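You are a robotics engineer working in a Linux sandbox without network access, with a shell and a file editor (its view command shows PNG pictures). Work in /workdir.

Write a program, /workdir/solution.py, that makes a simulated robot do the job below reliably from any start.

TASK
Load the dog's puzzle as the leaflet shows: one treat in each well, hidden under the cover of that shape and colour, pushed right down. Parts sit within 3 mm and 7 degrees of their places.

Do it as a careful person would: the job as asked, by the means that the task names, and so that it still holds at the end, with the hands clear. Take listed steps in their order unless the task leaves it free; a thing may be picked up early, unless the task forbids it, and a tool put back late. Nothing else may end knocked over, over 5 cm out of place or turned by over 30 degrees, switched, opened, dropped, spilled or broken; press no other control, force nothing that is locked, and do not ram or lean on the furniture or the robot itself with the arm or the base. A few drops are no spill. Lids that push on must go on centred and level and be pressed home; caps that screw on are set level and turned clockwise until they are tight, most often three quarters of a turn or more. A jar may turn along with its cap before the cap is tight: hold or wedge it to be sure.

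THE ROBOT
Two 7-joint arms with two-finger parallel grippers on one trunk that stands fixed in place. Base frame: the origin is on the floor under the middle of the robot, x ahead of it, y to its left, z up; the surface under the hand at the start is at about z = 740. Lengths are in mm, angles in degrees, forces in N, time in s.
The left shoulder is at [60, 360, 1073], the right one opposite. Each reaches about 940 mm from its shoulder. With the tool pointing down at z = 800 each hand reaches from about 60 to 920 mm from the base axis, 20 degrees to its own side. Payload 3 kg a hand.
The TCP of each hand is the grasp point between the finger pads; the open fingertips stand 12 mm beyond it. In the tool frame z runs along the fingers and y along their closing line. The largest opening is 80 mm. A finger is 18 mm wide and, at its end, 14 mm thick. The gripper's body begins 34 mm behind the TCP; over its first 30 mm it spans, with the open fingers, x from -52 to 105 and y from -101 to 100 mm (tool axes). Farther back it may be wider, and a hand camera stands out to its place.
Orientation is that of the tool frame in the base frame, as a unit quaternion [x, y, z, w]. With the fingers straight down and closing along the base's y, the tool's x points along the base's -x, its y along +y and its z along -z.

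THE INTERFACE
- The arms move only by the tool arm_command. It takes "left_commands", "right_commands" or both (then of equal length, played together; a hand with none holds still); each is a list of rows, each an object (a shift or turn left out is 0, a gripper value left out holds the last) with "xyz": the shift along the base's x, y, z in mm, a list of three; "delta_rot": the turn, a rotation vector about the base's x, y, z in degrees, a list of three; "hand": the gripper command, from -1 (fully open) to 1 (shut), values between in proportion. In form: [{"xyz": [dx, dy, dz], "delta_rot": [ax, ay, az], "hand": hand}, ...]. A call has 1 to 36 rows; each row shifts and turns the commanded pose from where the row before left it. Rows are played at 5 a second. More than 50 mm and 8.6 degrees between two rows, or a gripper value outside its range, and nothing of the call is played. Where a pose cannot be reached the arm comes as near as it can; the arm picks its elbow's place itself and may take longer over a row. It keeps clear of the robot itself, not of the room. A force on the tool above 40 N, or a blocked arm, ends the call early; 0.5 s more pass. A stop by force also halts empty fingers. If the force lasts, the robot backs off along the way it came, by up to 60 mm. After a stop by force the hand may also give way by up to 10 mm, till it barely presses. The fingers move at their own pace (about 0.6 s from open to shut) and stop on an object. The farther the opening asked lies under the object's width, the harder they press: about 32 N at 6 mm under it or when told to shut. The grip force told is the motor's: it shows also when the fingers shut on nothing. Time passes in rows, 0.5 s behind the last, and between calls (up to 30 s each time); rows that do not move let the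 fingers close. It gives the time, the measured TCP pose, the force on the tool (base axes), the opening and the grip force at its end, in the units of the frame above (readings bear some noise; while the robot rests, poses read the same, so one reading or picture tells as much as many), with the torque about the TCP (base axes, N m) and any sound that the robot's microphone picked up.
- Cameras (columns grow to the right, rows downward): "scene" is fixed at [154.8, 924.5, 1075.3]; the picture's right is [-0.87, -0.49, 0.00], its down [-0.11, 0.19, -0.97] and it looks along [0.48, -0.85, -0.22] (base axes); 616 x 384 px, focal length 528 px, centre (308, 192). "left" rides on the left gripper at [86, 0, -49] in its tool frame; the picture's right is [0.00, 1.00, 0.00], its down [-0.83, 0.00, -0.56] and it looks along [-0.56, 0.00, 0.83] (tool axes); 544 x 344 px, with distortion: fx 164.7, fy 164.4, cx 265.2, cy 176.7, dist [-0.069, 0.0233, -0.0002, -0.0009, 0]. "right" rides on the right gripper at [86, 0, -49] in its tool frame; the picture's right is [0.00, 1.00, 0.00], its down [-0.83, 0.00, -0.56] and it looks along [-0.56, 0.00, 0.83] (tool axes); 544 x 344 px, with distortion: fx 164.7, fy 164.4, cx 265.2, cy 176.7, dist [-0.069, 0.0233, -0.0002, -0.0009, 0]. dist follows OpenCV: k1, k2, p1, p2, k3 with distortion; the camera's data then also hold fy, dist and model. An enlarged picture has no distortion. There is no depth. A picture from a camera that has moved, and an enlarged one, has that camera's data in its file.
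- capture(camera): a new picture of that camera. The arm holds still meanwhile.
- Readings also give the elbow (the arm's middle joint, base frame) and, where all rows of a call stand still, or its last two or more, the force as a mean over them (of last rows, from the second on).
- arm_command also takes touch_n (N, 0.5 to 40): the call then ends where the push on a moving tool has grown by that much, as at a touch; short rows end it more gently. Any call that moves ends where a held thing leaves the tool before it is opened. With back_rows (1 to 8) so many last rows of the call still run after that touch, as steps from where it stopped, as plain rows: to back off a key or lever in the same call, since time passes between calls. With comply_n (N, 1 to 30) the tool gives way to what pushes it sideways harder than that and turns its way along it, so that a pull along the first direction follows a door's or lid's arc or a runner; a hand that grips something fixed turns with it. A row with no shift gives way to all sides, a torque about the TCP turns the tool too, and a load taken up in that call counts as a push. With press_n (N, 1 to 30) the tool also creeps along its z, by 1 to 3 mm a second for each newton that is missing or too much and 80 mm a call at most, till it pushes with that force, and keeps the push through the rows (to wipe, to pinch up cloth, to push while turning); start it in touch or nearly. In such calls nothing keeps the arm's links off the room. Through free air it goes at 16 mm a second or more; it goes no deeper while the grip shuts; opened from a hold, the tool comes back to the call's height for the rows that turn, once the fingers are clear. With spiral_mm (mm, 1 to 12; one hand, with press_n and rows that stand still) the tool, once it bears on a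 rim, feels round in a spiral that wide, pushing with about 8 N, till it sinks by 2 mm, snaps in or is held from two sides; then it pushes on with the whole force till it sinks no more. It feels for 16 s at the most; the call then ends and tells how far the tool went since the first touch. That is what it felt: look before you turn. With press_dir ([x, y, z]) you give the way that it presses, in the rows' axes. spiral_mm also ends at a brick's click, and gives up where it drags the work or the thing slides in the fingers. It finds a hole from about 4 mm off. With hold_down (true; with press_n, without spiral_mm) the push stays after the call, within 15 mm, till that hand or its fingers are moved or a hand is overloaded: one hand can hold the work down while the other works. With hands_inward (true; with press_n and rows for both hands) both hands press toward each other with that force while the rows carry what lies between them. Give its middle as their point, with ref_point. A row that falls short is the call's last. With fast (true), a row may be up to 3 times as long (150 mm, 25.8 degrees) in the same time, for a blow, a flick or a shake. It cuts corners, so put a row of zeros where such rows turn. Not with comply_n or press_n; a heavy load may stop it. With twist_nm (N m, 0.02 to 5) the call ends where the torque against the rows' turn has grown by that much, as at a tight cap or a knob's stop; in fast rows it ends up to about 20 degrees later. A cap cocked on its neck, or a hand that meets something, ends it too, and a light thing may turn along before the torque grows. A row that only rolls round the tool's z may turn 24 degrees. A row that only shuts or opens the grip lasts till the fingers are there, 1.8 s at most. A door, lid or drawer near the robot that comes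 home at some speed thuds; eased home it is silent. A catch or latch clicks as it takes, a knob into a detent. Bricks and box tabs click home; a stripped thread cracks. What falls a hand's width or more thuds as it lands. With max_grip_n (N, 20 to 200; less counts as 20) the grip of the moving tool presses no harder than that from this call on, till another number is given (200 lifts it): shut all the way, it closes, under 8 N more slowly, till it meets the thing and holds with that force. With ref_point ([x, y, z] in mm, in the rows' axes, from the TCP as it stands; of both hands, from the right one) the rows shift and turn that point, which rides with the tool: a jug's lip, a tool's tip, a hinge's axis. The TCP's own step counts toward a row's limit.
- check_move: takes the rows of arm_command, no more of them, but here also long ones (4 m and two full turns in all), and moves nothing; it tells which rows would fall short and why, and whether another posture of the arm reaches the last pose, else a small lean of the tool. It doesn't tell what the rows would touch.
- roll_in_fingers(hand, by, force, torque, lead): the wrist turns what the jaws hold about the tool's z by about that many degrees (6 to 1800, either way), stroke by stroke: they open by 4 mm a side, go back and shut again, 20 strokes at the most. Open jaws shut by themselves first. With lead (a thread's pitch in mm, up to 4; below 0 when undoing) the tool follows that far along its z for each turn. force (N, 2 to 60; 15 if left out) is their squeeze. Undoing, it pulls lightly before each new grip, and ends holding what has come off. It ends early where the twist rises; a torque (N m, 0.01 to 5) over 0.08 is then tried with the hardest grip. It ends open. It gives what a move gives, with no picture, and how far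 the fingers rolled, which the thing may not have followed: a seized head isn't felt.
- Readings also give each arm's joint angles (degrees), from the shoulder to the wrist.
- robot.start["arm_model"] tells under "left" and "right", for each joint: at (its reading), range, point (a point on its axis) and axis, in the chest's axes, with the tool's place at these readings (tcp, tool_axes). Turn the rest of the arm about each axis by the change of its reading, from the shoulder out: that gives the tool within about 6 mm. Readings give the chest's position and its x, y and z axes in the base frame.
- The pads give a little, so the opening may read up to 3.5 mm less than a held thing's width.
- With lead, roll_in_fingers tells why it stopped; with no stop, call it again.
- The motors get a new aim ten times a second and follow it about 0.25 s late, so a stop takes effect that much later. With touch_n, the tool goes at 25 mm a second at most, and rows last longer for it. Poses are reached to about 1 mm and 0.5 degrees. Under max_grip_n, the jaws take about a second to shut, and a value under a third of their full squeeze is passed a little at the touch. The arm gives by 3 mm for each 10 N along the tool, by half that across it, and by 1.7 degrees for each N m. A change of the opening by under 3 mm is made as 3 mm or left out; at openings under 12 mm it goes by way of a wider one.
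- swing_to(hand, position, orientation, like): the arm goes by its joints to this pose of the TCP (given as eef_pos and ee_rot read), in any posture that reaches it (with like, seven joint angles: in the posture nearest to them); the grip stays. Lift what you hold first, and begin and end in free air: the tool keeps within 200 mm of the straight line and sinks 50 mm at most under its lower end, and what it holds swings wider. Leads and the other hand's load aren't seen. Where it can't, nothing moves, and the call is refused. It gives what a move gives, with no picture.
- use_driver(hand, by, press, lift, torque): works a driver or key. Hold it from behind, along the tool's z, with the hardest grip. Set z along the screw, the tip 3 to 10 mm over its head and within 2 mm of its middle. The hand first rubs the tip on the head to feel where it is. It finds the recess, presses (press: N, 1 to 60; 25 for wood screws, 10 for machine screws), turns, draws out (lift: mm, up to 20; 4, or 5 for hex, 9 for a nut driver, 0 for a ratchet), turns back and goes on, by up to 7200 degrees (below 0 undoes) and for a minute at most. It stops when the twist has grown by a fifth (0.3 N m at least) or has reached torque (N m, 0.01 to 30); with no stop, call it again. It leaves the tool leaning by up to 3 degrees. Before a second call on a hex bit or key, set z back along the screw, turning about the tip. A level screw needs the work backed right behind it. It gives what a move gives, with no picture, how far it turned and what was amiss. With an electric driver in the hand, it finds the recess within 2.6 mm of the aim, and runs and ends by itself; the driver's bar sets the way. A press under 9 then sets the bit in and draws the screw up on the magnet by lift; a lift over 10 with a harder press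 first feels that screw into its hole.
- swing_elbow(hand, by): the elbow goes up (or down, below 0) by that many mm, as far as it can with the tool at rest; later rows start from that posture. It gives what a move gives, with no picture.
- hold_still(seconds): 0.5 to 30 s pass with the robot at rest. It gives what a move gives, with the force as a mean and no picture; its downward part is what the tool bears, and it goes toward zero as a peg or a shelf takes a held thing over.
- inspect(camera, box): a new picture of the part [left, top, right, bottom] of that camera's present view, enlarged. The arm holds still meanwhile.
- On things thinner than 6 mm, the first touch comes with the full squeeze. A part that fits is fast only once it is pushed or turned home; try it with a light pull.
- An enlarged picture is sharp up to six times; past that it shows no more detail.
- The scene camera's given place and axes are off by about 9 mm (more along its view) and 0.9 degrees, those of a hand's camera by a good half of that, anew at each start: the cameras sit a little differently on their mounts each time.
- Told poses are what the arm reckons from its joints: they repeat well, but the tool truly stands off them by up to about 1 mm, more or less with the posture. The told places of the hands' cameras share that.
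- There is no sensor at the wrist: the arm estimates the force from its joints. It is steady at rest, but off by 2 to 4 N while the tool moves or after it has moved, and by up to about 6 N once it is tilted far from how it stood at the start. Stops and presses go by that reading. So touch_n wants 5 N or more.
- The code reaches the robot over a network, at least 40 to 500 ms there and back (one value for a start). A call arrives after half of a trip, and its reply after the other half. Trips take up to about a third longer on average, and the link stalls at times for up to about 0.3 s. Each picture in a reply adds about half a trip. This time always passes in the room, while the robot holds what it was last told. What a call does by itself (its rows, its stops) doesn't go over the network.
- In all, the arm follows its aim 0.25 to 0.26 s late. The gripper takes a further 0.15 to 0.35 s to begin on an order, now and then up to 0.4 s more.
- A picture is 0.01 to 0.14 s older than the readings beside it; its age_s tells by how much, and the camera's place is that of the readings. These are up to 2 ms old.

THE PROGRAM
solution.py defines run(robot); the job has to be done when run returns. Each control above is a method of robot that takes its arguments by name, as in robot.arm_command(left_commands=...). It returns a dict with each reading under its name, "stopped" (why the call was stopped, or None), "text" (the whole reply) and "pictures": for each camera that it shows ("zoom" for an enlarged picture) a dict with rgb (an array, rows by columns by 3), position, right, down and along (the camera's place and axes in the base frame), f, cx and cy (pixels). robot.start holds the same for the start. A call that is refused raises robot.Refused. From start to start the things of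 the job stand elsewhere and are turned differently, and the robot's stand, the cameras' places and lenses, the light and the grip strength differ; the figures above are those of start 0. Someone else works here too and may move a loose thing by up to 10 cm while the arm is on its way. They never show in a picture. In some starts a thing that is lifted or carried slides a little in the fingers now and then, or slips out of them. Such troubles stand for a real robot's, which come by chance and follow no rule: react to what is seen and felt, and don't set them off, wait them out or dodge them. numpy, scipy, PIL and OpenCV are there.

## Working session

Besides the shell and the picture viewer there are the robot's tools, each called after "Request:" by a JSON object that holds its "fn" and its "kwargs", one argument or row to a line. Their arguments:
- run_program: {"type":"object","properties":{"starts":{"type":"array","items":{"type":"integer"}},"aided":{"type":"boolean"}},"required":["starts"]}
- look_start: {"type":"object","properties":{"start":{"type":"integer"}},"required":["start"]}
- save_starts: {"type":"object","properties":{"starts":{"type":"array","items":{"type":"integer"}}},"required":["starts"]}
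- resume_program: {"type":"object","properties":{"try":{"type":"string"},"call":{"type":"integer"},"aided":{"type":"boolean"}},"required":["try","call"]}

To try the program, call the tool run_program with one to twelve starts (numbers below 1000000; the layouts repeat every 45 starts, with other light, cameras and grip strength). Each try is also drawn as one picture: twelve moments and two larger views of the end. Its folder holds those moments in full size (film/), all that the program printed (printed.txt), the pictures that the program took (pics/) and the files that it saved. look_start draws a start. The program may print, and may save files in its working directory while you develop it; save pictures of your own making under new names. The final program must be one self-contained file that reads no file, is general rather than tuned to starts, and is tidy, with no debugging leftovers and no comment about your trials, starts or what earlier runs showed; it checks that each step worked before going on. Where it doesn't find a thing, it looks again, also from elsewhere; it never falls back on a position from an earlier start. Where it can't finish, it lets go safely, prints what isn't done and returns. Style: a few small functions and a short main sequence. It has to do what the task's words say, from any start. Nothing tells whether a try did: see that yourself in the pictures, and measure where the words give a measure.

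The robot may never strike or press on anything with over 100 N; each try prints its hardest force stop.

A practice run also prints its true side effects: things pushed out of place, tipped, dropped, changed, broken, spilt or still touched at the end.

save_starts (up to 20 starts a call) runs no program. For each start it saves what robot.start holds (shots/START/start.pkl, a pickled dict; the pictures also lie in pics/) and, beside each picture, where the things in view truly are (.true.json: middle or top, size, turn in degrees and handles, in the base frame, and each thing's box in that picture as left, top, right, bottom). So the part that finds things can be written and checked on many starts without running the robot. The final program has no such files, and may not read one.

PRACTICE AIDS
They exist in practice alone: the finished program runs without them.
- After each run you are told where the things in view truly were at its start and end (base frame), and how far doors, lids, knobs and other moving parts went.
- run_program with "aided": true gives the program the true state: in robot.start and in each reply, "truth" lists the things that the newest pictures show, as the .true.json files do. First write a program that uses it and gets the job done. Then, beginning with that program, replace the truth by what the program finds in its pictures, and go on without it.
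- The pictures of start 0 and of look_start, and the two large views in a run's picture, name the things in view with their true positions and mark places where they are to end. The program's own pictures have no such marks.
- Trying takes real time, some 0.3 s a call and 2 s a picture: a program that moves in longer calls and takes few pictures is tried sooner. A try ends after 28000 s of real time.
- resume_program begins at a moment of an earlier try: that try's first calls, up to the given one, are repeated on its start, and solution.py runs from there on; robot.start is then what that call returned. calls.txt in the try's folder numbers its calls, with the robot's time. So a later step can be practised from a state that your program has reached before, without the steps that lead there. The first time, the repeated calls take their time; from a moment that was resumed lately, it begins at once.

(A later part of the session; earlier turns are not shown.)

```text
left go [585. 518. 840.] 0 -> [584.9 518.2 839.2] [-0.23  0.34 -0.11] None [0.5, 0.4, -1.0] 40.0 0.0 [-13.5, 22.1, -3.2, 127.2, 2.6, 31.1, -18.8]
left go [606. 471. 840.] 0 -> [606.3 471.7 839.9] [0.34 0.   0.  ] None [-0.4, 0.4, -2.1] 40.0 0.0 [-8.8, 22.9, -2.6, 125.8, 1.3, 31.3, -12.2]
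left go [ 500  300 1000] 0 -> [ 499.8  299.8 1000.3] [ 0.   -0.34 -0.11] None [1.1, 0.6, -1.0] 40.0 0.1 [2.5, -12.4, 5.2, 143.9, 1.5, 48.3, 6.5]
left go [ 380  520 1050] 0 -> [ 380.6  519.4 1050. ] [-0.11  0.11  0.11] None [0.2, 1.5, -1.2] 40.0 0.0 [-12.1, -33.7, -13.8, 153.5, -8.6, 59.8, -19.1]
right go [ 560 -130 1050] 0 -> [ 559.1 -129.7 1049. ] [-0.11  0.11  0.11] None [-0.1, 0.5, -1.7] 80.0 0.1 [10.5, 1.7, 14.4, 119.9, -0.5, 58.6, 25.1]
right go [ 560 -175 1050] 0 -> [ 559.9 -175.2 1050.6] [0. 0. 0.] None [0.6, 0.5, -0.2] 80.0 0.1 [8.1, -1.3, 12.1, 123.2, 0.3, 58.1, 20.0]
right go [ 560  -85 1050] 0 -> [ 559.7  -85.2 1049.1] [-0.23  0.   -0.  ] None [0.6, -0.3, -0.9] 80.0 0.1 [12.9, 5.3, 16.3, 115.5, -1.9, 59.6, 30.1]
right go [ 530 -130 1010] 0 -> [ 529.7 -129.9 1010.4] [ 0.11 -0.11  0.  ] None [1.5, 0.7, -0.2] 80.0 0.0 [11.1, -0.2, 14.9, 128.3, 0.2, 51.7, 25.9]
right go [532. 202. 950.] 0 -> [532.1 201.5 950.4] [-0.11 -0.11  0.11] None [-0.1, 0.6, -1.2] 80.0 0.0 [36.4, 41.8, 18.9, 76.9, -14.1, 63.6, 57.0]
right go [532. 162. 950.] 70 -> [532.6 162.4 951.3] [0.12 0.23 0.21] None [1.3, 1.3, 0.4] 80.0 0.1 [23.9, 38.3, 30.6, 86.4, -20.9, 61.1, -10.9]
right go [512. 162. 950.] 140 -> [511.8 163.  950.3] [-0.12 -0.32  0.01] None [1.3, 0.3, -0.2] 80.0 0.0 [14.9, 40.3, 43.4, 90.2, -30.6, 61.9, -73.6]
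right go [ 500 -100  950] 0 -> [ 499.  -100.5  949.9] [ 0.11 -0.11 -0.57] None [-0.1, 0.6, -2.1] 80.0 0.0 [4.5, 3.8, 26.1, 134.0, -2.4, 42.5, 32.9]
right go [700. -61. 860.] 0 -> [699.8 -61.1 859.4] [0.   0.23 0.  ] None [0.7, -0.4, -1.2] 80.0 0.0 [9.4, 43.9, 19.3, 88.0, -17.0, 51.2, 34.4]
right go [700.  51. 860.] 0 -> [700.3  50.2 860.3] [ 0.11 -0.23 -0.11] None [-1.0, 1.5, -0.5] 80.0 0.1 [20.6, 54.5, 18.3, 68.5, -17.3, 59.4, 40.5]
right go [632.  85. 860.] 0 -> [631.7  84.7 860.3] [-0.34 -0.11  0.46] None [-0.5, 0.6, -0.1] 80.0 0.1 [23.4, 47.1, 19.1, 82.0, -17.6, 53.9, 46.9]
right go [653. -37. 860.] 0 -> [652.9 -35.6 860.7] [0.23 0.23 0.11] None [-0.1, 0.9, -2.1] 80.0 0.1 [10.8, 38.8, 20.4, 97.1, -16.9, 47.2, 38.6]
right go [700. 100. 860.] 0 -> [701.   98.4 858.7] [ 0.11  0.   -0.46] None [-0.3, 0.3, -0.1] 80.0 0.1 [26.2, 62.7, 17.9, 53.2, -17.3, 66.2, 42.2]

start 10: the program ran to its end; ended at 73 s after 60 calls; force stops 0; side effects: none; picture: runs/008_start10/film.png
truly, at the start (base frame, mm): puzzle board middle [492.0, 12.0, 759.0], turned 175.0 degrees; dog treat middle [501.0, 297.0, 753.0], turned -97.0 degrees; red round cover middle [661.0, -283.0, 759.0], turned -48.0 degrees; dog treat middle [504.0, 245.0, 753.0], turned -93.0 degrees; blue square cover middle [697.0, -136.0, 759.0], turned -85.0 degrees; dog treat middle [566.0, 301.0, 753.0], turned -79.0 degrees; yellow hexagonal cover middle [621.0, -154.0, 759.0], turned -72.0 degrees; dog treat middle [569.0, 249.0, 753.0], turned -85.0 degrees; green oval cover middle [460.0, -236.0, 759.0], turned -148.0 degrees; dog treat middle [632.0, 279.0, 753.0], turned -96.0 degrees; purple arched cover middle [762.0, -43.0, 759.0], turned 77.0 degrees; feeder cover middle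 [620.0, -405.0, 754.0], turned -90.0 degrees; treat plate middle [567.0, 275.0, 746.0], turned -87.0 degrees; ant moat middle [765.0, -395.0, 753.0], turned -90.0 degrees; hanger rod middle [765.0, -490.0, 795.0], turned 90.0 degrees; nectar dish middle [640.0, -630.0, 774.0], turned -90.0 degrees
truly, at the end (base frame, mm): puzzle board middle [492.0, 12.0, 759.0], turned 175.0 degrees; dog treat middle [501.0, 297.0, 753.0], turned -97.0 degrees; red round cover middle [661.0, -283.0, 759.0], turned -48.0 degrees; dog treat middle [504.0, 245.0, 753.0], turned -93.0 degrees; blue square cover middle [697.0, -136.0, 759.0], turned -85.0 degrees; dog treat middle [566.0, 301.0, 753.0], turned -79.0 degrees; yellow hexagonal cover middle [621.0, -154.0, 759.0], turned -72.0 degrees; dog treat middle [569.0, 249.0, 753.0], turned -85.0 degrees; green oval cover middle [460.0, -236.0, 759.0], turned -148.0 degrees; dog treat middle [632.0, 279.0, 753.0], turned -96.0 degrees; purple arched cover middle [762.0, -43.0, 759.0], turned 77.0 degrees; puzzle leaflet middle [927.0, 123.0, 873.0], turned -92.0 degrees; treat plate middle [567.0, 275.0, 746.0], turned -87.0 degrees; ant moat middle [765.0, -395.0, 753.0], turned -90.0 degrees; feeder cover middle [620.0, -405.0, 754.0], turned -90.0 degrees
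, 143.8, 0.8, 48.5, 7.6]
left go [501. 297. 840.] 0 -> [500.6 297.  839.8] [ 0.   -0.11 -0.11] None [-1.0, 0.1, 0.1] 39.9 0.0 [5.5, 9.8, 2.4, 147.9, -1.0, 22.2, 8.8]
left go [504. 245. 840.] 0 -> [504.8 245.1 839. ] [ 0.11 -0.11  0.  ] None [-2.0, 2.0, 0.4] 39.9 0.0 [10.1, 11.5, 4.1, 145.3, -2.3, 23.2, 16.2]
left go [ 500  300 1000] 0 -> [ 499.3  299.4 1000.2] [ 0.   -0.11 -0.11] None [-1.0, -0.8, 0.3] 39.9 0.0 [6.1, -12.4, 1.8, 143.8, 0.5, 48.5, 7.4]
left go [ 380  520 1050] 0 -> [ 379.7  520.2 1049.6] [-0.11  0.11  0.11] None [0.6, -1.2, 1.1] 39.9 0.0 [-6.8, -34.6, -19.0, 153.4, -12.2, 60.3, -16.4]
right go [ 560 -130 1050] 0 -> [ 558.9 -131.4 1049.8] [0.   0.11 0.  ] None [1.9, 2.2, -0.6] 79.9 0.1 [10.0, 1.4, 14.7, 120.0, -0.3, 58.6, 24.8]
right go [ 560 -175 1050] 0 -> [ 560.2 -173.1 1050. ] [0. 0. 0.] None [2.7, -0.4, -0.3] 79.9 0.1 [7.9, -1.1, 12.6, 123.0, 0.3, 58.0, 20.2]
right go [ 560  -85 1050] 0 -> [ 560.6  -86.7 1050.1] [0.11 0.   0.  ] None [0.8, 0.8, 1.4] 79.9 0.1 [12.4, 5.1, 16.6, 115.5, -1.6, 59.5, 29.8]
right go [ 530 -130 1010] 0 -> [ 529.1 -128.8 1009.9] [0. 0. 0.] None [2.4, -0.3, 0.1] 79.9 0.2 [10.8, -0.1, 15.4, 128.2, 0.1, 51.9, 26.1]
right go [452. -48. 950.] 0 -> [453.5 -48.8 950.9] [0.11 0.   0.  ] None [-0.4, 0.2, -0.5] 79.9 0.1 [17.0, 2.2, 21.3, 135.5, -1.1, 42.4, 39.1]
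right go [452. -88. 950.] 70 -> [450.7 -88.5 949.3] [ 0.29 -0.22 -0.2 ] None [3.7, 1.9, 0.3] 79.9 0.0 [15.3, -1.9, 19.5, 140.8, 1.2, 40.6, -35.9]
right go [432. -88. 950.] 140 -> [431.9 -87.2 950.3] [ 0.11 -0.04  0.38] None [1.6, 0.4, 0.0] 79.9 0.0 [18.4, -4.3, 18.0, 143.3, 2.0, 40.7, -105.6]
right go [ 500 -100  950] 0 -> [499.9 -99.6 950.2] [ 0.23  0.23 -0.57] None [0.4, 1.2, 0.5] 79.9 0.0 [15.1, 3.7, 15.4, 133.6, -1.1, 42.9, 31.9]
right go [ 651. -283.  860.] 0 -> [ 650.9 -282.1  860.7] [-0.11  0.    0.23] None [1.0, -0.6, -0.2] 79.9 0.1 [2.0, 25.5, 5.6, 117.3, -4.2, 37.3, 10.2]
right go [ 687. -136.  860.] 0 -> [ 687.5 -137.9  859. ] [-0.11  0.    0.23] None [0.8, 2.4, 0.4] 79.9 0.1 [13.2, 35.7, 7.0, 100.1, -6.0, 44.6, 23.0]
right go [ 611. -154.  860.] 0 -> [ 611.  -153.3  860. ] [-0.23  0.    0.23] None [0.0, 1.8, -0.1] 79.9 0.3 [13.0, 24.7, 7.7, 119.0, -5.6, 36.7, 24.2]
right go [ 450. -236.  860.] 0 -> [ 449.3 -235.7  859.9] [ 0.34 -0.11 -0.34] None [3.4, -0.4, -1.0] 79.9 0.1 [8.9, 1.8, 8.7, 154.9, 0.1, 23.2, 17.8]
right go [700. -43. 860.] 0 -> [700.8 -43.3 860.8] [-0.23  0.    0.11] None [1.7, 0.7, 0.6] 79.9 0.0 [20.0, 43.6, 8.0, 85.7, -7.2, 51.2, 30.2]

start 14: the program ran to its end; ended at 53 s after 60 calls; force stops 0; side effects: none; picture: runs/008_start14/film.png
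truly, at the start (base frame, mm): puzzle board middle [564.0, 192.0, 759.0], turned 36.0 degrees; dog treat middle [556.0, 490.0, 753.0], turned -85.0 degrees; red round cover middle [688.0, -166.0, 759.0], turned 99.0 degrees; dog treat middle [569.0, 440.0, 753.0], turned -81.0 degrees; blue square cover middle [846.0, -82.0, 759.0], turned -47.0 degrees; dog treat middle [619.0, 507.0, 753.0], turned -68.0 degrees; yellow hexagonal cover middle [517.0, -44.0, 759.0], turned -91.0 degrees; dog treat middle [632.0, 457.0, 753.0], turned -73.0 degrees; green oval cover middle [389.0, -80.0, 759.0], turned -126.0 degrees; dog treat middle [688.0, 499.0, 753.0], turned -85.0 degrees; purple arched cover middle [652.0, -66.0, 759.0], turned -47.0 degrees; feeder cover middle [620.0, -305.0, 754.0], turned -90.0 degrees; hanger rod middle [765.0, -390.0, 795.0], turned 90.0 degrees; ant moat middle [765.0, -295.0, 753.0], turned -90.0 degrees; nectar dish middle [640.0, -530.0, 774.0], turned -90.0 degrees; puzzle leaflet middle [876.0, 208.0, 873.0], turned -88.0 degrees
truly, at the end (base frame, mm): puzzle board middle [564.0, 192.0, 759.0], turned 36.0 degrees; dog treat middle [556.0, 490.0, 753.0], turned -85.0 degrees; red round cover middle [688.0, -166.0, 759.0], turned 99.0 degrees; dog treat middle [569.0, 440.0, 753.0], turned -81.0 degrees; blue square cover middle [846.0, -82.0, 759.0], turned -47.0 degrees; dog treat middle [619.0, 507.0, 753.0], turned -68.0 degrees; yellow hexagonal cover middle [517.0, -44.0, 759.0], turned -91.0 degrees; dog treat middle [632.0, 457.0, 753.0], turned -73.0 degrees; green oval cover middle [389.0, -80.0, 759.0], turned -126.0 degrees; dog treat middle [688.0, 499.0, 753.0], turned -85.0 degrees; purple arched cover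 middle [652.0, -66.0, 759.0], turned -47.0 degrees; feeder cover middle [620.0, -305.0, 754.0], turned -90.0 degrees; ant moat middle [765.0, -295.0, 753.0], turned -90.0 degrees; puzzle leaflet middle [876.0, 208.0, 873.0], turned -88.0 degrees; hanger rod middle [765.0, -390.0, 795.0], turned 90.0 degrees; treat plate middle [625.0, 482.0, 746.0], turned -75.0 degrees
 [556. 490. 840.] 0 -> [555.6 489.2 841.3] [ 0.11 -0.11 -0.34] None [0.2, 0.9, 1.1] 40.0 0.0 [-9.1, 17.5, -5.2, 135.0, 3.2, 27.6, -17.3]
left go [569. 440. 840.] 0 -> [569.3 441.  839. ] [ 0.34 -0.11 -0.34] None [-1.0, 1.7, 0.4] 40.0 0.1 [-4.6, 18.1, -4.1, 134.4, 2.1, 27.4, -10.6]
left go [ 500  300 1000] 0 -> [ 499.5  299.8 1000.8] [-0.11  0.    0.11] None [2.4, 1.7, 0.8] 40.0 0.1 [5.1, -12.5, 2.7, 143.7, 1.0, 48.7, 7.1]
left go [ 380  520 1050] 0 -> [ 380.8  519.3 1049.3] [-0.46  0.   -0.11] None [1.4, -0.5, 0.1] 40.0 0.2 [-10.1, -33.9, -15.8, 153.4, -9.7, 60.0, -18.5]
right go [ 560 -130 1050] 0 -> [ 560.8 -131.  1050.3] [-0.34  0.23 -0.  ] None [-2.3, 0.9, 0.5] 80.0 0.1 [10.4, 1.9, 14.3, 119.4, -0.7, 59.1, 25.2]
right go [ 560 -175 1050] 0 -> [ 559.9 -174.6 1050. ] [ 0.34 -0.11  0.11] None [-0.7, -0.1, 1.0] 80.0 0.0 [8.1, -1.4, 12.0, 123.5, 0.8, 57.6, 19.6]
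right go [ 560  -85 1050] 0 -> [ 560.   -85.2 1049.6] [-0.46  0.23 -0.  ] None [0.3, -2.3, 1.0] 80.0 0.1 [13.0, 5.5, 16.4, 115.0, -2.1, 60.1, 30.4]
right go [ 530 -130 1010] 0 -> [ 530.1 -130.4 1009.7] [ 0.46 -0.23 -0.11] None [-0.5, 1.6, 2.1] 80.0 0.0 [11.0, -0.2, 14.9, 128.5, 0.5, 51.4, 25.6]
right go [524. 132. 950.] 0 -> [524.4 131.5 949.7] [-0.23  0.   -0.34] None [-2.4, 0.0, -1.1] 80.0 0.0 [29.9, 30.8, 19.8, 95.3, -12.2, 56.2, 54.2]
right go [524.  92. 950.] 70 -> [524.6  92.3 949.8] [-0.19 -0.13  0.37] None [-1.6, 1.8, -1.3] 80.0 0.0 [16.8, 28.1, 31.0, 102.6, -17.8, 54.2, -15.0]
right go [504.  92. 950.] 140 -> [503.2  92.5 950.2] [-0.15 -0.07 -0.13] None [-0.6, 0.6, 2.1] 80.0 0.1 [7.0, 29.2, 43.1, 105.9, -24.3, 54.6, -78.9]
right go [ 500 -100  950] 0 -> [ 499.8 -100.8  950.4] [ 0.34 -0.46  0.11] None [-1.6, -0.2, 1.3] 80.0 0.0 [5.2, 3.6, 25.3, 134.3, -2.1, 42.0, 32.0]
right go [ 678. -166.  860.] 0 -> [ 678.2 -165.5  859.7] [-0.46  0.34 -0.11] None [-1.5, 0.1, 2.7] 80.0 0.0 [0.9, 34.4, 18.1, 104.0, -14.9, 44.4, 27.0]
right go [700. -82. 860.] 0 -> [699.6 -82.1 860.2] [ 0.    0.   -0.11] None [-1.9, -0.6, -0.6] 80.0 0.0 [8.7, 41.9, 17.7, 90.9, -15.6, 49.6, 32.5]
right go [507. -44. 860.] 0 -> [506.6 -43.7 860.4] [ 0.23 -0.46 -0.23] None [-2.8, -0.5, 1.6] 80.0 0.1 [13.0, 20.5, 21.6, 128.0, -13.7, 33.2, 45.1]
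right go [379. -80. 860.] 0 -> [379.8 -80.5 859.3] [0.34 0.   0.34] None [-1.0, 2.7, -1.7] 80.0 0.1 [12.7, 4.4, 27.6, 151.9, -4.4, 24.1, 43.9]
right go [642. -66. 860.] 0 -> [642.3 -66.2 859.7] [-0.46  0.23 -0.11] None [0.5, 0.3, -0.1] 80.0 0.1 [9.9, 35.0, 18.6, 103.2, -15.6, 44.6, 36.7]

start 15: the program ran to its end; ended at 68 s after 60 calls; force stops 0; side effects: none; picture: runs/008_start15/film.png
truly, at the start (base frame, mm): puzzle board middle [666.0, 174.0, 759.0], turned -87.0 degrees; dog treat middle [471.0, 502.0, 753.0], turned -125.0 degrees; red round cover middle [523.0, -57.0, 759.0], turned 10.0 degrees; dog treat middle [449.0, 455.0, 753.0], turned -121.0 degrees; blue square cover middle [707.0, -26.0, 759.0], turned -135.0 degrees; dog treat middle [530.0, 475.0, 753.0], turned -108.0 degrees; yellow hexagonal cover middle [394.0, 26.0, 759.0], turned -85.0 degrees; dog treat middle [508.0, 428.0, 753.0], turned -113.0 degrees; green oval cover middle [442.0, -150.0, 759.0], turned -18.0 degrees; dog treat middle [578.0, 424.0, 753.0], turned -125.0 degrees; purple arched cover middle [628.0, -31.0, 759.0], turned -93.0 degrees; feeder cover middle [620.0, -305.0, 754.0], turned -90.0 degrees; ant moat middle [765.0, -295.0, 753.0], turned -90.0 degrees; hanger rod middle [765.0, -390.0, 795.0], turned 90.0 degrees; puzzle leaflet middle [885.0, 114.0, 873.0], turned -91.0 degrees; treat plate middle [519.0, 451.0, 746.0], turned -115.0 degrees
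truly, at the end (base frame, mm): puzzle board middle [666.0, 174.0, 759.0], turned -87.0 degrees; dog treat middle [471.0, 502.0, 753.0], turned -125.0 degrees; red round cover middle [523.0, -57.0, 759.0], turned 10.0 degrees; dog treat middle [449.0, 455.0, 753.0], turned -121.0 degrees; blue square cover middle [707.0, -26.0, 759.0], turned -135.0 degrees; dog treat middle [530.0, 475.0, 753.0], turned -108.0 degrees; yellow hexagonal cover middle [394.0, 26.0, 759.0], turned -85.0 degrees; dog treat middle [508.0, 428.0, 753.0], turned -113.0 degrees; green oval cover middle [442.0, -150.0, 759.0], turned -18.0 degrees; dog treat middle [578.0, 424.0, 753.0], turned -125.0 degrees; purple arched cover middle [628.0, -31.0, 759.0], turned -93.0 degrees; feeder cover middle [620.0, -305.0, 754.0], turned -90.0 degrees; puzzle leaflet middle [885.0, 114.0, 873.0], turned -91.0 degrees; ant moat middle [765.0, -295.0, 753.0], turned -90.0 degrees; treat plate middle [519.0, 451.0, 746.0], turned -115.0 degrees; hanger rod middle [765.0, -390.0, 795.0], turned 90.0 degrees
ft go [471. 502. 840.] 0 -> [471.3 501.7 839.5] [-0.11  0.34 -0.11] None [0.0, -0.4, -1.0] 40.0 0.1 [-15.1, 8.7, -3.6, 149.6, 1.4, 22.1, -20.2]
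left go [449. 455. 840.] 0 -> [448.3 454.6 840.2] [0.34 0.   0.  ] None [0.7, 1.8, -0.6] 40.0 0.0 [-11.5, 4.3, -2.1, 156.2, -0.5, 19.4, -13.1]
left go [ 500  300 1000] 0 -> [ 501.   299.6 1000.1] [ 0.11 -0.23  0.11] None [-0.1, 1.1, -0.5] 40.0 0.0 [-0.9, -12.3, 8.7, 143.7, 2.3, 48.4, 6.2]
left go [ 380  520 1050] 0 -> [ 378.6  520.  1049.4] [-0.46  0.   -0.  ] None [0.1, -0.6, 0.5] 40.0 0.0 [-16.0, -33.4, -10.4, 153.8, -6.2, 59.6, -21.6]
right go [ 560 -130 1050] 0 -> [ 559.3 -132.3 1049.9] [0.11 0.   0.  ] None [-1.6, -0.7, -0.1] 80.0 0.0 [10.5, 1.4, 14.0, 120.1, -0.3, 58.5, 24.7]
right go [ 560 -175 1050] 0 -> [ 559.4 -172.7 1050.1] [0. 0. 0.] None [-1.2, -0.9, 0.8] 80.0 0.2 [8.5, -1.2, 12.0, 123.2, 0.3, 58.0, 20.3]
right go [ 560  -85 1050] 0 -> [ 560.5  -85.5 1049.6] [-0.23  0.11 -0.  ] None [-1.2, -0.5, 2.2] 80.0 0.1 [13.1, 5.4, 16.1, 115.2, -1.9, 59.7, 30.1]
right go [ 530 -130 1010] 0 -> [ 529.6 -129.9 1010.2] [ 0.   -0.11  0.  ] None [-1.2, 0.6, 1.6] 80.0 0.1 [11.3, -0.1, 14.7, 128.3, 0.1, 51.8, 26.0]
right go [626. 114. 950.] 0 -> [625.9 113.6 950.6] [-0.11  0.11 -0.  ] None [-1.4, -1.0, 0.8] 80.0 0.0 [28.5, 42.4, 16.1, 75.2, -12.0, 64.2, 45.9]
right go [626.  74. 950.] 70 -> [626.2  73.6 949.9] [ 0.04 -0.25  0.05] None [-0.4, -0.6, -0.3] 80.0 0.0 [16.4, 39.1, 27.4, 84.2, -19.4, 61.3, -22.1]
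right go [606.  74. 950.] 140 -> [606.7  73.4 949.7] [-0.62 -0.02  0.01] None [-1.0, -0.9, 0.9] 80.0 0.1 [8.1, 39.9, 38.9, 88.0, -27.6, 62.2, -86.3]
right go [ 500 -100  950] 0 -> [499.6 -98.9 949.3] [ 0.   -0.46 -0.46] None [0.7, 0.1, 1.0] 80.0 0.0 [5.7, 3.9, 25.1, 134.0, -2.8, 42.1, 33.2]
right go [513. -57. 860.] 0 -> [513.3 -57.4 860.4] [-0.23  0.    0.34] None [-0.7, -1.5, 1.9] 80.0 0.1 [10.9, 20.4, 22.2, 128.0, -14.0, 33.9, 43.3]
right go [697. -26. 860.] 0 -> [696.6 -26.1 859.4] [ 0.23  0.23 -0.11] None [-1.2, -1.3, 1.2] 80.0 0.0 [12.7, 46.2, 19.1, 83.9, -16.8, 52.9, 36.6]
right go [384.  26. 860.] 0 -> [384.5  26.2 861. ] [ 0.34 -0.23 -0.23] None [-0.2, -0.6, 0.5] 80.0 0.0 [22.3, 15.2, 26.4, 136.7, -13.5, 29.9, 59.8]
right go [ 432. -150.  860.] 0 -> [ 431.5 -148.9  858.7] [-0.34 -0.23 -0.  ] None [-0.5, -1.1, 0.7] 80.0 0.1 [7.2, 4.7, 21.7, 151.3, -5.0, 24.4, 33.3]
right go [618. -31. 860.] 0 -> [618.  -31.1 860.1] [-0.11  0.46  0.46] None [-2.0, -0.7, 0.4] 80.0 0.0 [13.2, 34.5, 18.8, 104.1, -15.0, 44.3, 39.5]

start 20: the program ran to its end; ended at 65 s after 60 calls; force stops 0; side effects: none; picture: runs/008_start20/film.png
truly, at the start (base frame, mm): puzzle board middle [727.0, 193.0, 759.0], turned -83.0 degrees; dog treat middle [551.0, 481.0, 753.0], turned -79.0 degrees; red round cover middle [813.0, -138.0, 759.0], turned -70.0 degrees; dog treat middle [569.0, 433.0, 753.0], turned -76.0 degrees; blue square cover middle [756.0, -62.0, 759.0], turned 78.0 degrees; dog treat middle [611.0, 504.0, 753.0], turned -62.0 degrees; yellow hexagonal cover middle [399.0, 87.0, 759.0], turned -32.0 degrees; dog treat middle [630.0, 456.0, 753.0], turned -67.0 degrees; green oval cover middle [451.0, -53.0, 759.0], turned -126.0 degrees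; dog treat middle [681.0, 503.0, 753.0], turned -79.0 degrees; purple arched cover middle [609.0, -75.0, 759.0], turned -149.0 degrees; feeder cover middle [670.0, -305.0, 754.0], turned -90.0 degrees; ant moat middle [815.0, -295.0, 753.0], turned -90.0 degrees; hanger rod middle [815.0, -390.0, 795.0], turned 90.0 degrees; treat plate middle [620.0, 480.0, 746.0], turned -69.0 degrees; nectar dish middle [690.0, -530.0, 774.0], turned -90.0 degrees
truly, at the end (base frame, mm): puzzle board middle [727.0, 193.0, 759.0], turned -83.0 degrees; dog treat middle [551.0, 481.0, 753.0], turned -79.0 degrees; red round cover middle [813.0, -138.0, 759.0], turned -70.0 degrees; dog treat middle [569.0, 433.0, 753.0], turned -76.0 degrees; blue square cover middle [756.0, -62.0, 759.0], turned 78.0 degrees; dog treat middle [611.0, 504.0, 753.0], turned -62.0 degrees; yellow hexagonal cover middle [399.0, 87.0, 759.0], turned -32.0 degrees; dog treat middle [630.0, 456.0, 753.0], turned -67.0 degrees; green oval cover middle [451.0, -53.0, 759.0], turned -126.0 degrees; dog treat middle [681.0, 503.0, 753.0], turned -79.0 degrees; purple arched cover middle [609.0, -75.0, 759.0], turned -149.0 degrees; feeder cover middle [670.0, -305.0, 754.0], turned -90.0 degrees; ant moat middle [815.0, -295.0, 753.0], turned -90.0 degrees; treat plate middle [620.0, 480.0, 746.0], turned -69.0 degrees; hanger rod middle [815.0, -390.0, 795.0], turned 90.0 degrees; puzzle leaflet middle [960.0, 192.0, 873.0], turned -91.0 degrees
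1. 481. 840.] 0 -> [551.3 482.  840.5] [-0.11  0.11 -0.23] None [-0.2, -2.1, -0.1] 39.9 0.1 [-15.0, 16.8, 1.0, 136.0, -0.4, 27.3, -14.0]
left go [569. 433. 840.] 0 -> [569.3 432.7 839.8] [ 0.11  0.11 -0.23] None [-0.8, -0.5, -1.8] 39.9 0.0 [-10.3, 17.8, 2.0, 134.5, -1.6, 27.8, -7.1]
left go [ 500  300 1000] 0 -> [499.9 300.4 999.3] [ 0.23  0.   -0.11] None [-0.2, 0.1, -0.5] 39.9 0.2 [-1.4, -12.4, 9.2, 143.8, 2.3, 48.5, 5.9]
left go [ 380  520 1050] 0 -> [ 379.5  520.2 1051.4] [-0.23 -0.34  0.23] None [-0.8, -1.0, -1.2] 39.9 0.2 [-16.8, -33.6, -9.5, 153.7, -5.8, 59.5, -21.7]
right go [ 560 -130 1050] 0 -> [ 558.5 -131.3 1049.7] [0. 0. 0.] None [-0.5, -0.4, 0.4] 80.0 0.0 [12.3, 1.3, 12.4, 120.2, -0.4, 58.5, 24.9]
right go [ 560 -175 1050] 0 -> [ 560.8 -172.9 1050.6] [ 0.   -0.11  0.  ] None [-0.5, -2.2, -1.0] 80.0 0.1 [10.2, -1.0, 10.3, 122.9, 0.2, 58.1, 20.4]
right go [ 560  -85 1050] 0 -> [ 559.3  -86.8 1049.9] [ 0.   -0.11  0.  ] None [0.1, -1.5, -0.4] 80.0 0.1 [14.6, 4.9, 14.4, 115.9, -1.4, 59.3, 29.7]
right go [ 530 -130 1010] 0 -> [ 530.8 -128.4 1009.5] [-0.    0.34  0.11] None [0.0, -1.6, -0.6] 80.0 0.1 [13.0, 0.4, 13.2, 127.6, 0.1, 52.4, 26.0]
right go [687. 133. 950.] 0 -> [686.6 131.8 950.3] [-0.11 -0.11 -0.11] None [-0.4, -1.1, 0.2] 80.0 0.1 [33.0, 61.2, 12.5, 41.1, -11.3, 78.5, 41.5]
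right go [687.  93. 950.] 70 -> [687.1  93.7 949.8] [-0.12 -0.23  0.05] None [-0.6, 1.5, -0.2] 80.0 0.0 [23.3, 52.7, 22.2, 58.8, -18.6, 71.5, -26.8]
right go [667.  93. 950.] 140 -> [667.4  92.3 949.7] [-0.28  0.23  0.01] None [-0.3, 0.0, -0.2] 80.0 0.1 [16.5, 50.9, 32.7, 66.0, -26.4, 70.5, -91.9]
right go [ 500 -100  950] 0 -> [ 499.4 -100.1  949.7] [ 0.46 -0.11 -0.34] None [0.0, 0.2, 1.1] 80.0 0.0 [12.2, 3.6, 18.3, 134.0, -1.3, 42.3, 31.9]
right go [ 700. -138.  860.] 0 -> [ 699.9 -138.3  859.7] [-0.34  0.23  0.34] None [0.0, -0.9, -0.5] 80.0 0.1 [7.9, 38.0, 12.9, 96.6, -11.3, 46.9, 25.7]
right go [700. -62. 860.] 0 -> [700.7 -61.2 861.1] [ 0.   -0.23 -0.34] None [-0.9, -0.4, 0.5] 80.0 0.1 [14.4, 42.7, 13.0, 88.4, -11.6, 50.1, 31.9]
right go [389.  87. 860.] 0 -> [388.   86.4 859.6] [-0.11 -0.11  0.11] None [-0.1, -1.2, -0.3] 80.0 0.1 [34.1, 21.3, 19.2, 126.3, -12.5, 34.2, 62.3]
right go [441. -53. 860.] 0 -> [440.3 -53.4 859.7] [0.11 0.11 0.23] None [0.2, 0.3, -0.8] 80.0 0.1 [20.9, 12.4, 17.1, 139.6, -7.2, 28.7, 43.7]
right go [599. -75. 860.] 0 -> [600.6 -73.9 860.7] [-0.11  0.34 -0.23] None [-1.0, -0.7, 0.3] 80.0 0.1 [14.2, 28.4, 14.1, 113.3, -10.4, 39.8, 34.9]

start 25: the program ran to its end; ended at 58 s after 60 calls; force stops 0; side effects: none; picture: runs/008_start25/film.png
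truly, at the start (base frame, mm): puzzle board middle [548.0, 127.0, 759.0], turned -171.0 degrees; dog treat middle [469.0, 390.0, 753.0], turned -109.0 degrees; red round cover middle [706.0, -189.0, 759.0], turned -91.0 degrees; dog treat middle [461.0, 338.0, 753.0], turned -105.0 degrees; blue square cover middle [813.0, -66.0, 759.0], turned -11.0 degrees; dog treat middle [534.0, 379.0, 753.0], turned -92.0 degrees; yellow hexagonal cover middle [429.0, -97.0, 759.0], turned -173.0 degrees; dog treat middle [525.0, 328.0, 753.0], turned -97.0 degrees; green oval cover middle [441.0, -215.0, 759.0], turned -52.0 degrees; dog treat middle [594.0, 344.0, 753.0], turned -109.0 degrees; purple arched cover middle [651.0, -92.0, 759.0], turned -74.0 degrees; feeder cover middle [620.0, -405.0, 754.0], turned -90.0 degrees; puzzle leaflet middle [899.0, 195.0, 873.0], turned -85.0 degrees; ant moat middle [765.0, -395.0, 753.0], turned -90.0 degrees; treat plate middle [530.0, 354.0, 746.0], turned -99.0 degrees; hanger rod middle [765.0, -490.0, 795.0], turned 90.0 degrees
truly, at the end (base frame, mm): puzzle board middle [548.0, 127.0, 759.0], turned -171.0 degrees; dog treat middle [469.0, 390.0, 753.0], turned -109.0 degrees; red round cover middle [706.0, -189.0, 759.0], turned -91.0 degrees; dog treat middle [461.0, 338.0, 753.0], turned -105.0 degrees; blue square cover middle [813.0, -66.0, 759.0], turned -11.0 degrees; dog treat middle [534.0, 379.0, 753.0], turned -92.0 degrees; yellow hexagonal cover middle [429.0, -97.0, 759.0], turned -173.0 degrees; dog treat middle [525.0, 328.0, 753.0], turned -97.0 degrees; green oval cover middle [441.0, -215.0, 759.0], turned -52.0 degrees; dog treat middle [594.0, 344.0, 753.0], turned -109.0 degrees; purple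 arched cover middle [651.0, -92.0, 759.0], turned -74.0 degrees; feeder cover middle [620.0, -405.0, 754.0], turned -90.0 degrees; ant moat middle [765.0, -395.0, 753.0], turned -90.0 degrees; treat plate middle [530.0, 354.0, 746.0], turned -99.0 degrees; puzzle leaflet middle [899.0, 195.0, 873.0], turned -85.0 degrees; hanger rod middle [765.0, -490.0, 795.0], turned 90.0 degrees
go [469. 390. 840.] 0 -> [468.6 389.8 840.3] [-0.23  0.11  0.11] None [0.8, 0.5, 0.5] 40.1 0.1 [-4.7, 5.6, 0.5, 154.3, 0.4, 20.2, -4.5]
left go [461. 338. 840.] 0 -> [461.6 338.4 840.6] [ 0.57  0.   -0.11] None [-0.1, 1.4, -0.4] 40.1 0.1 [0.0, 4.5, 2.9, 155.8, -2.4, 19.7, 5.0]
left go [ 500  300 1000] 0 -> [ 500.1  299.5 1000. ] [ 0.    0.   -0.11] None [-0.6, 0.5, -0.2] 40.1 0.0 [2.4, -12.3, 5.5, 143.7, 1.6, 48.5, 6.6]
left go [ 380  520 1050] 0 -> [ 380.1  520.5 1049.3] [-0.23 -0.23 -0.11] None [0.5, 0.2, -0.1] 40.1 0.0 [-12.3, -33.8, -13.9, 153.7, -8.5, 59.5, -19.7]
right go [ 560 -130 1050] 0 -> [ 560.3 -129.7 1051.2] [-0.11  0.11 -0.11] None [-1.0, -0.7, -1.1] 80.0 0.1 [11.8, 1.8, 13.1, 119.4, -0.6, 59.0, 25.2]
right go [ 560 -175 1050] 0 -> [ 559.9 -174.8 1049.3] [0.   0.11 0.  ] None [-1.9, -1.3, -1.0] 80.0 0.0 [9.5, -1.2, 10.8, 123.3, 0.3, 58.0, 20.2]
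right go [ 560  -85 1050] 0 -> [ 560.   -85.3 1049.9] [-0.34  0.11 -0.11] None [-2.4, -1.7, 0.1] 80.0 0.1 [14.2, 5.3, 15.1, 115.2, -1.9, 59.9, 30.2]
right go [ 530 -130 1010] 0 -> [ 530.  -130.7 1010.1] [ 0.11 -0.46 -0.11] None [-1.3, -1.5, 0.7] 80.0 0.1 [12.3, -0.4, 13.7, 128.6, 0.0, 51.2, 26.1]
right go [508.  67. 950.] 0 -> [508.4  66.1 950.2] [0.23 0.   0.23] None [-2.6, -1.4, -0.3] 80.0 0.1 [25.3, 20.8, 19.5, 110.6, -8.8, 49.9, 49.1]
right go [508.  27. 950.] 70 -> [508.8  28.3 950.3] [-0.44 -0.17  0.05] None [-1.5, 0.7, 0.3] 80.0 0.1 [13.6, 18.0, 28.7, 116.1, -11.9, 48.7, -21.0]
right go [488.  27. 950.] 140 -> [487.6  27.  949.7] [0.01 0.36 0.12] None [-2.1, -1.4, 0.7] 80.0 0.0 [4.0, 17.3, 39.5, 119.6, -14.4, 47.9, -88.1]
right go [ 500 -100  950] 0 -> [ 499.6 -100.2  950.4] [ 0.11 -0.23 -0.34] None [-1.9, 0.0, 0.1] 80.0 0.1 [7.5, 3.7, 23.1, 134.0, -2.1, 42.5, 32.5]
right go [ 696. -189.  860.] 0 -> [ 696.3 -189.5  859.9] [0.11 0.23 0.34] None [-2.0, -1.2, 0.1] 80.0 0.0 [2.5, 35.3, 13.7, 101.7, -11.1, 44.6, 21.4]
right go [700. -66. 860.] 0 -> [700.1 -66.5 859.2] [-0.46  0.   -0.34] None [-0.7, -1.7, -1.0] 80.0 0.1 [13.7, 42.7, 13.5, 88.6, -12.5, 50.4, 32.1]
right go [419. -97. 860.] 0 -> [418.3 -96.6 860.2] [ 0.34 -0.34  0.11] None [-0.4, -0.8, -0.4] 80.0 0.1 [12.2, 6.7, 23.1, 148.5, -6.2, 25.0, 40.6]
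right go [ 431. -215.  860.] 0 -> [ 431.  -214.6  860. ] [0.23 0.23 0.34] None [-1.9, -0.3, -0.1] 80.0 0.0 [3.7, 0.4, 17.6, 156.6, 0.4, 23.2, 20.6]
right go [641. -92. 860.] 0 -> [641.1 -93.1 859.8] [-0.23  0.34 -0.23] None [-2.0, -1.3, -0.6] 80.0 0.1 [11.7, 32.5, 14.0, 106.5, -11.1, 42.7, 32.0]

start 30: the program ran to its end; ended at 55 s after 60 calls; force stops 0; side effects: none; picture: runs/008_start30/film.png
truly, at the start (base frame, mm): puzzle board middle [579.0, 229.0, 759.0], turned 8.0 degrees; dog treat middle [499.0, 473.0, 753.0], turned -73.0 degrees; red round cover middle [705.0, -54.0, 759.0], turned -137.0 degrees; dog treat middle [522.0, 427.0, 753.0], turned -70.0 degrees; blue square cover middle [909.0, 93.0, 759.0], turned -84.0 degrees; dog treat middle [557.0, 503.0, 753.0], turned -56.0 degrees; yellow hexagonal cover middle [566.0, 44.0, 759.0], turned -64.0 degrees; dog treat middle [580.0, 456.0, 753.0], turned -61.0 degrees; green oval cover middle [545.0, -80.0, 759.0], turned 129.0 degrees; dog treat middle [627.0, 509.0, 753.0], turned -73.0 degrees; purple arched cover middle [680.0, 43.0, 759.0], turned -57.0 degrees; feeder cover middle [620.0, -205.0, 754.0], turned -90.0 degrees; ant moat middle [765.0, -195.0, 753.0], turned -90.0 degrees; hanger rod middle [765.0, -290.0, 795.0], turned 90.0 degrees; treat plate middle [568.0, 479.0, 746.0], turned -63.0 degrees; nectar dish middle [640.0, -430.0, 774.0], turned -90.0 degrees
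truly, at the end (base frame, mm): puzzle board middle [579.0, 229.0, 759.0], turned 8.0 degrees; dog treat middle [499.0, 473.0, 753.0], turned -73.0 degrees; red round cover middle [705.0, -54.0, 759.0], turned -137.0 degrees; dog treat middle [522.0, 427.0, 753.0], turned -70.0 degrees; blue square cover middle [909.0, 93.0, 759.0], turned -84.0 degrees; dog treat middle [557.0, 503.0, 753.0], turned -56.0 degrees; yellow hexagonal cover middle [566.0, 44.0, 759.0], turned -64.0 degrees; dog treat middle [580.0, 456.0, 753.0], turned -61.0 degrees; green oval cover middle [545.0, -80.0, 759.0], turned 129.0 degrees; dog treat middle [627.0, 509.0, 753.0], turned -73.0 degrees; purple arched cover middle [680.0, 43.0, 759.0], turned -57.0 degrees; feeder cover middle [620.0, -205.0, 754.0], turned -90.0 degrees; ant moat middle [765.0, -195.0, 753.0], turned -90.0 degrees; hanger rod middle [765.0, -290.0, 795.0], turned 90.0 degrees; treat plate middle [568.0, 479.0, 746.0], turned -63.0 degrees; puzzle leaflet middle [928.0, 367.0, 873.0], turned -94.0 degrees
6, 48.1, 6.2]
left go [499. 473. 840.] 0 -> [499.  472.9 840.7] [ 0.    0.46 -0.34] None [1.2, 1.3, 0.3] 40.2 0.0 [-12.7, 10.7, -1.6, 146.0, 0.6, 23.8, -15.1]
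left go [522. 427. 840.] 0 -> [522.3 427.2 838.7] [-0.   -0.23  0.11] None [-0.9, 2.2, 0.6] 40.2 0.1 [-8.5, 12.4, 0.2, 143.9, 0.1, 23.5, -8.2]
left go [ 500  300 1000] 0 -> [ 500.4  300.5 1001. ] [-0.11  0.11  0.11] None [-0.9, 1.0, 0.2] 40.2 0.0 [0.1, -12.3, 7.5, 143.5, 2.3, 48.9, 6.0]
left go [ 380  520 1050] 0 -> [ 379.8  520.2 1050.4] [-0.34 -0.11 -0.  ] None [1.5, -0.6, 0.3] 40.2 0.0 [-14.1, -33.6, -12.2, 153.6, -7.4, 59.7, -20.5]
right go [ 560 -130 1050] 0 -> [ 559.9 -131.9 1050.6] [-0.11  0.11 -0.34] None [0.4, 0.0, -0.8] 80.0 0.0 [16.5, 1.6, 8.1, 119.7, -0.4, 58.8, 25.1]
right go [ 560 -175 1050] 0 -> [ 559.5 -175.  1049.6] [-0.    0.11  0.23] None [0.7, 0.6, -0.8] 80.0 0.0 [14.2, -1.3, 6.1, 123.3, 0.2, 58.0, 20.0]
right go [ 560  -85 1050] 0 -> [ 560.7  -84.3 1050.3] [-0.    0.    0.23] None [-0.3, -0.7, 0.2] 80.0 0.0 [18.7, 5.2, 10.4, 115.2, -1.0, 59.7, 29.4]
right go [ 530 -130 1010] 0 -> [ 529.7 -129.  1009.1] [ 0.    0.   -0.34] None [-1.0, -0.4, -0.3] 80.0 0.1 [17.0, 0.0, 9.1, 128.2, 0.1, 51.8, 26.4]
right go [539. 169. 950.] 0 -> [539.4 168.  951.4] [ 0.11 -0.11  0.11] None [-0.2, 0.8, -0.9] 80.0 0.1 [37.8, 36.4, 12.7, 84.5, -8.7, 59.8, 52.5]
right go [539. 129. 950.] 70 -> [539.4 129.9 949.3] [ 0.07 -0.09  0.3 ] None [0.0, 0.9, 2.4] 80.0 0.0 [25.4, 33.2, 24.4, 92.8, -15.6, 57.3, -15.6]
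right go [519. 129. 950.] 140 -> [518.4 129.3 950.4] [-0.4 -0.1 -0.6] None [0.4, 0.0, 0.6] 80.0 0.2 [16.3, 33.7, 36.3, 96.3, -23.1, 57.8, -78.8]
right go [ 500 -100  950] 0 -> [500.6 -99.4 950.1] [ 0.   -0.34 -0.11] None [1.6, 0.4, -0.8] 80.0 0.0 [12.3, 3.8, 18.3, 133.8, -2.0, 42.4, 32.1]
right go [695. -54. 860.] 0 -> [694.1 -54.4 859.6] [-0.23 -0.11  0.23] None [-0.9, 1.2, 0.1] 80.0 0.1 [15.5, 42.3, 12.5, 89.0, -11.3, 49.9, 31.9]
right go [700.  93. 860.] 0 -> [700.7  93.4 860.5] [-0.34  0.11  0.11] None [-2.0, 0.6, -1.5] 80.0 0.0 [28.9, 61.0, 11.9, 54.7, -11.7, 65.5, 39.5]
right go [556.  44. 860.] 0 -> [555.5  43.8 860.2] [0.34 0.   0.23] None [0.1, 0.9, 0.2] 80.0 0.1 [23.7, 32.5, 16.5, 107.0, -12.8, 42.1, 47.0]
right go [535. -80. 860.] 0 -> [535.7 -78.5 860.4] [ 0.23  0.   -0.23] None [0.5, 0.2, 1.0] 80.0 0.1 [14.1, 20.6, 16.0, 126.7, -9.7, 33.7, 37.5]
right go [670.  43. 860.] 0 -> [670.6  41.7 859.7] [-0.34  0.    0.23] None [0.3, 0.2, -0.6] 80.0 0.0 [23.3, 47.6, 13.4, 79.8, -12.5, 54.3, 39.7]

start 34: the program ran to its end; ended at 84 s after 60 calls; force stops 0; side effects: none; picture: runs/008_start34/film.png
truly, at the start (base frame, mm): puzzle board middle [584.0, 185.0, 759.0], turned -139.0 degrees; dog treat middle [523.0, 473.0, 753.0], turned -100.0 degrees; red round cover middle [767.0, -144.0, 759.0], turned -10.0 degrees; dog treat middle [523.0, 421.0, 753.0], turned -96.0 degrees; blue square cover middle [875.0, -23.0, 759.0], turned 61.0 degrees; dog treat middle [588.0, 473.0, 753.0], turned -82.0 degrees; yellow hexagonal cover middle [449.0, -103.0, 759.0], turned -62.0 degrees; dog treat middle [588.0, 421.0, 753.0], turned -88.0 degrees; green oval cover middle [534.0, -110.0, 759.0], turned -46.0 degrees; dog treat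 middle [653.0, 448.0, 753.0], turned -99.0 degrees; purple arched cover middle [664.0, -81.0, 759.0], turned 60.0 degrees; treat plate middle [588.0, 447.0, 746.0], turned -90.0 degrees; feeder cover middle [620.0, -305.0, 754.0], turned -90.0 degrees; puzzle leaflet middle [930.0, 291.0, 873.0], turned -87.0 degrees; ant moat middle [765.0, -295.0, 753.0], turned -90.0 degrees; hanger rod middle [765.0, -390.0, 795.0], turned 90.0 degrees
truly, at the end (base frame, mm): puzzle board middle [584.0, 185.0, 759.0], turned -139.0 degrees; dog treat middle [523.0, 473.0, 753.0], turned -100.0 degrees; red round cover middle [767.0, -144.0, 759.0], turned -10.0 degrees; dog treat middle [523.0, 421.0, 753.0], turned -96.0 degrees; blue square cover middle [875.0, -23.0, 759.0], turned 61.0 degrees; dog treat middle [588.0, 473.0, 753.0], turned -82.0 degrees; yellow hexagonal cover middle [449.0, -103.0, 759.0], turned -62.0 degrees; dog treat middle [588.0, 421.0, 753.0], turned -88.0 degrees; green oval cover middle [534.0, -110.0, 759.0], turned -46.0 degrees; dog treat middle [653.0, 448.0, 753.0], turned -99.0 degrees; purple arched cover middle [664.0, -81.0, 759.0], turned 60.0 degrees; feeder cover middle [620.0, -305.0, 754.0], turned -90.0 degrees; ant moat middle [765.0, -295.0, 753.0], turned -90.0 degrees; hanger rod middle [765.0, -390.0, 795.0], turned 90.0 degrees; treat plate middle [588.0, 447.0, 746.0], turned -90.0 degrees
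[522.9 473.1 840.9] [ 0.11  0.23 -0.34] None [0.6, -0.5, -0.1] 40.0 0.0 [-11.6, 13.3, -2.0, 141.8, 0.8, 25.1, -14.5]
left go [523. 421. 840.] 0 -> [523.5 421.  839.8] [0.23 0.11 0.34] None [1.5, 0.0, -2.0] 40.0 0.2 [-6.9, 12.3, -0.6, 143.6, -0.3, 24.2, -6.7]
left go [ 500  300 1000] 0 -> [ 499.4  299.5 1000.2] [-0.11 -0.46 -0.  ] None [-0.1, 1.2, -1.6] 40.0 0.0 [1.3, -12.6, 6.5, 144.1, 2.0, 48.0, 6.3]
left go [ 380  520 1050] 0 -> [ 380.1  520.5 1049.5] [-0.34 -0.23 -0.11] None [-0.2, -1.4, -2.2] 40.0 0.1 [-13.1, -33.6, -13.1, 153.6, -8.0, 59.5, -20.2]
right go [ 560 -130 1050] 0 -> [ 559.2 -131.5 1050.8] [ 0.   -0.11  0.  ] None [0.6, -3.2, -1.1] 80.0 0.1 [14.1, 1.3, 10.6, 120.1, -0.3, 58.5, 24.8]
right go [ 560 -175 1050] 0 -> [ 560.1 -172.9 1049.7] [ 0.   -0.11  0.  ] None [-0.7, -4.0, 1.7] 80.0 0.0 [11.9, -1.1, 8.6, 123.1, 0.1, 57.9, 20.4]
right go [ 560  -85 1050] 0 -> [ 559.7  -84.  1048.9] [-0.11  0.   -0.  ] None [-2.4, -3.9, -0.5] 80.0 0.0 [16.4, 5.2, 12.8, 115.5, -1.4, 59.4, 29.9]
right go [ 530 -130 1010] 0 -> [ 529.8 -131.4 1010.5] [0.   0.46 0.  ] None [0.6, -3.4, -0.7] 80.0 0.0 [14.5, -0.1, 11.4, 128.0, 0.3, 52.4, 25.7]
right go [544. 125. 950.] 0 -> [543.8 125.  950.2] [ 0.23 -0.23 -0.11] None [-1.7, -3.2, -0.6] 80.0 0.0 [31.3, 31.6, 16.4, 93.3, -10.2, 56.3, 51.1]
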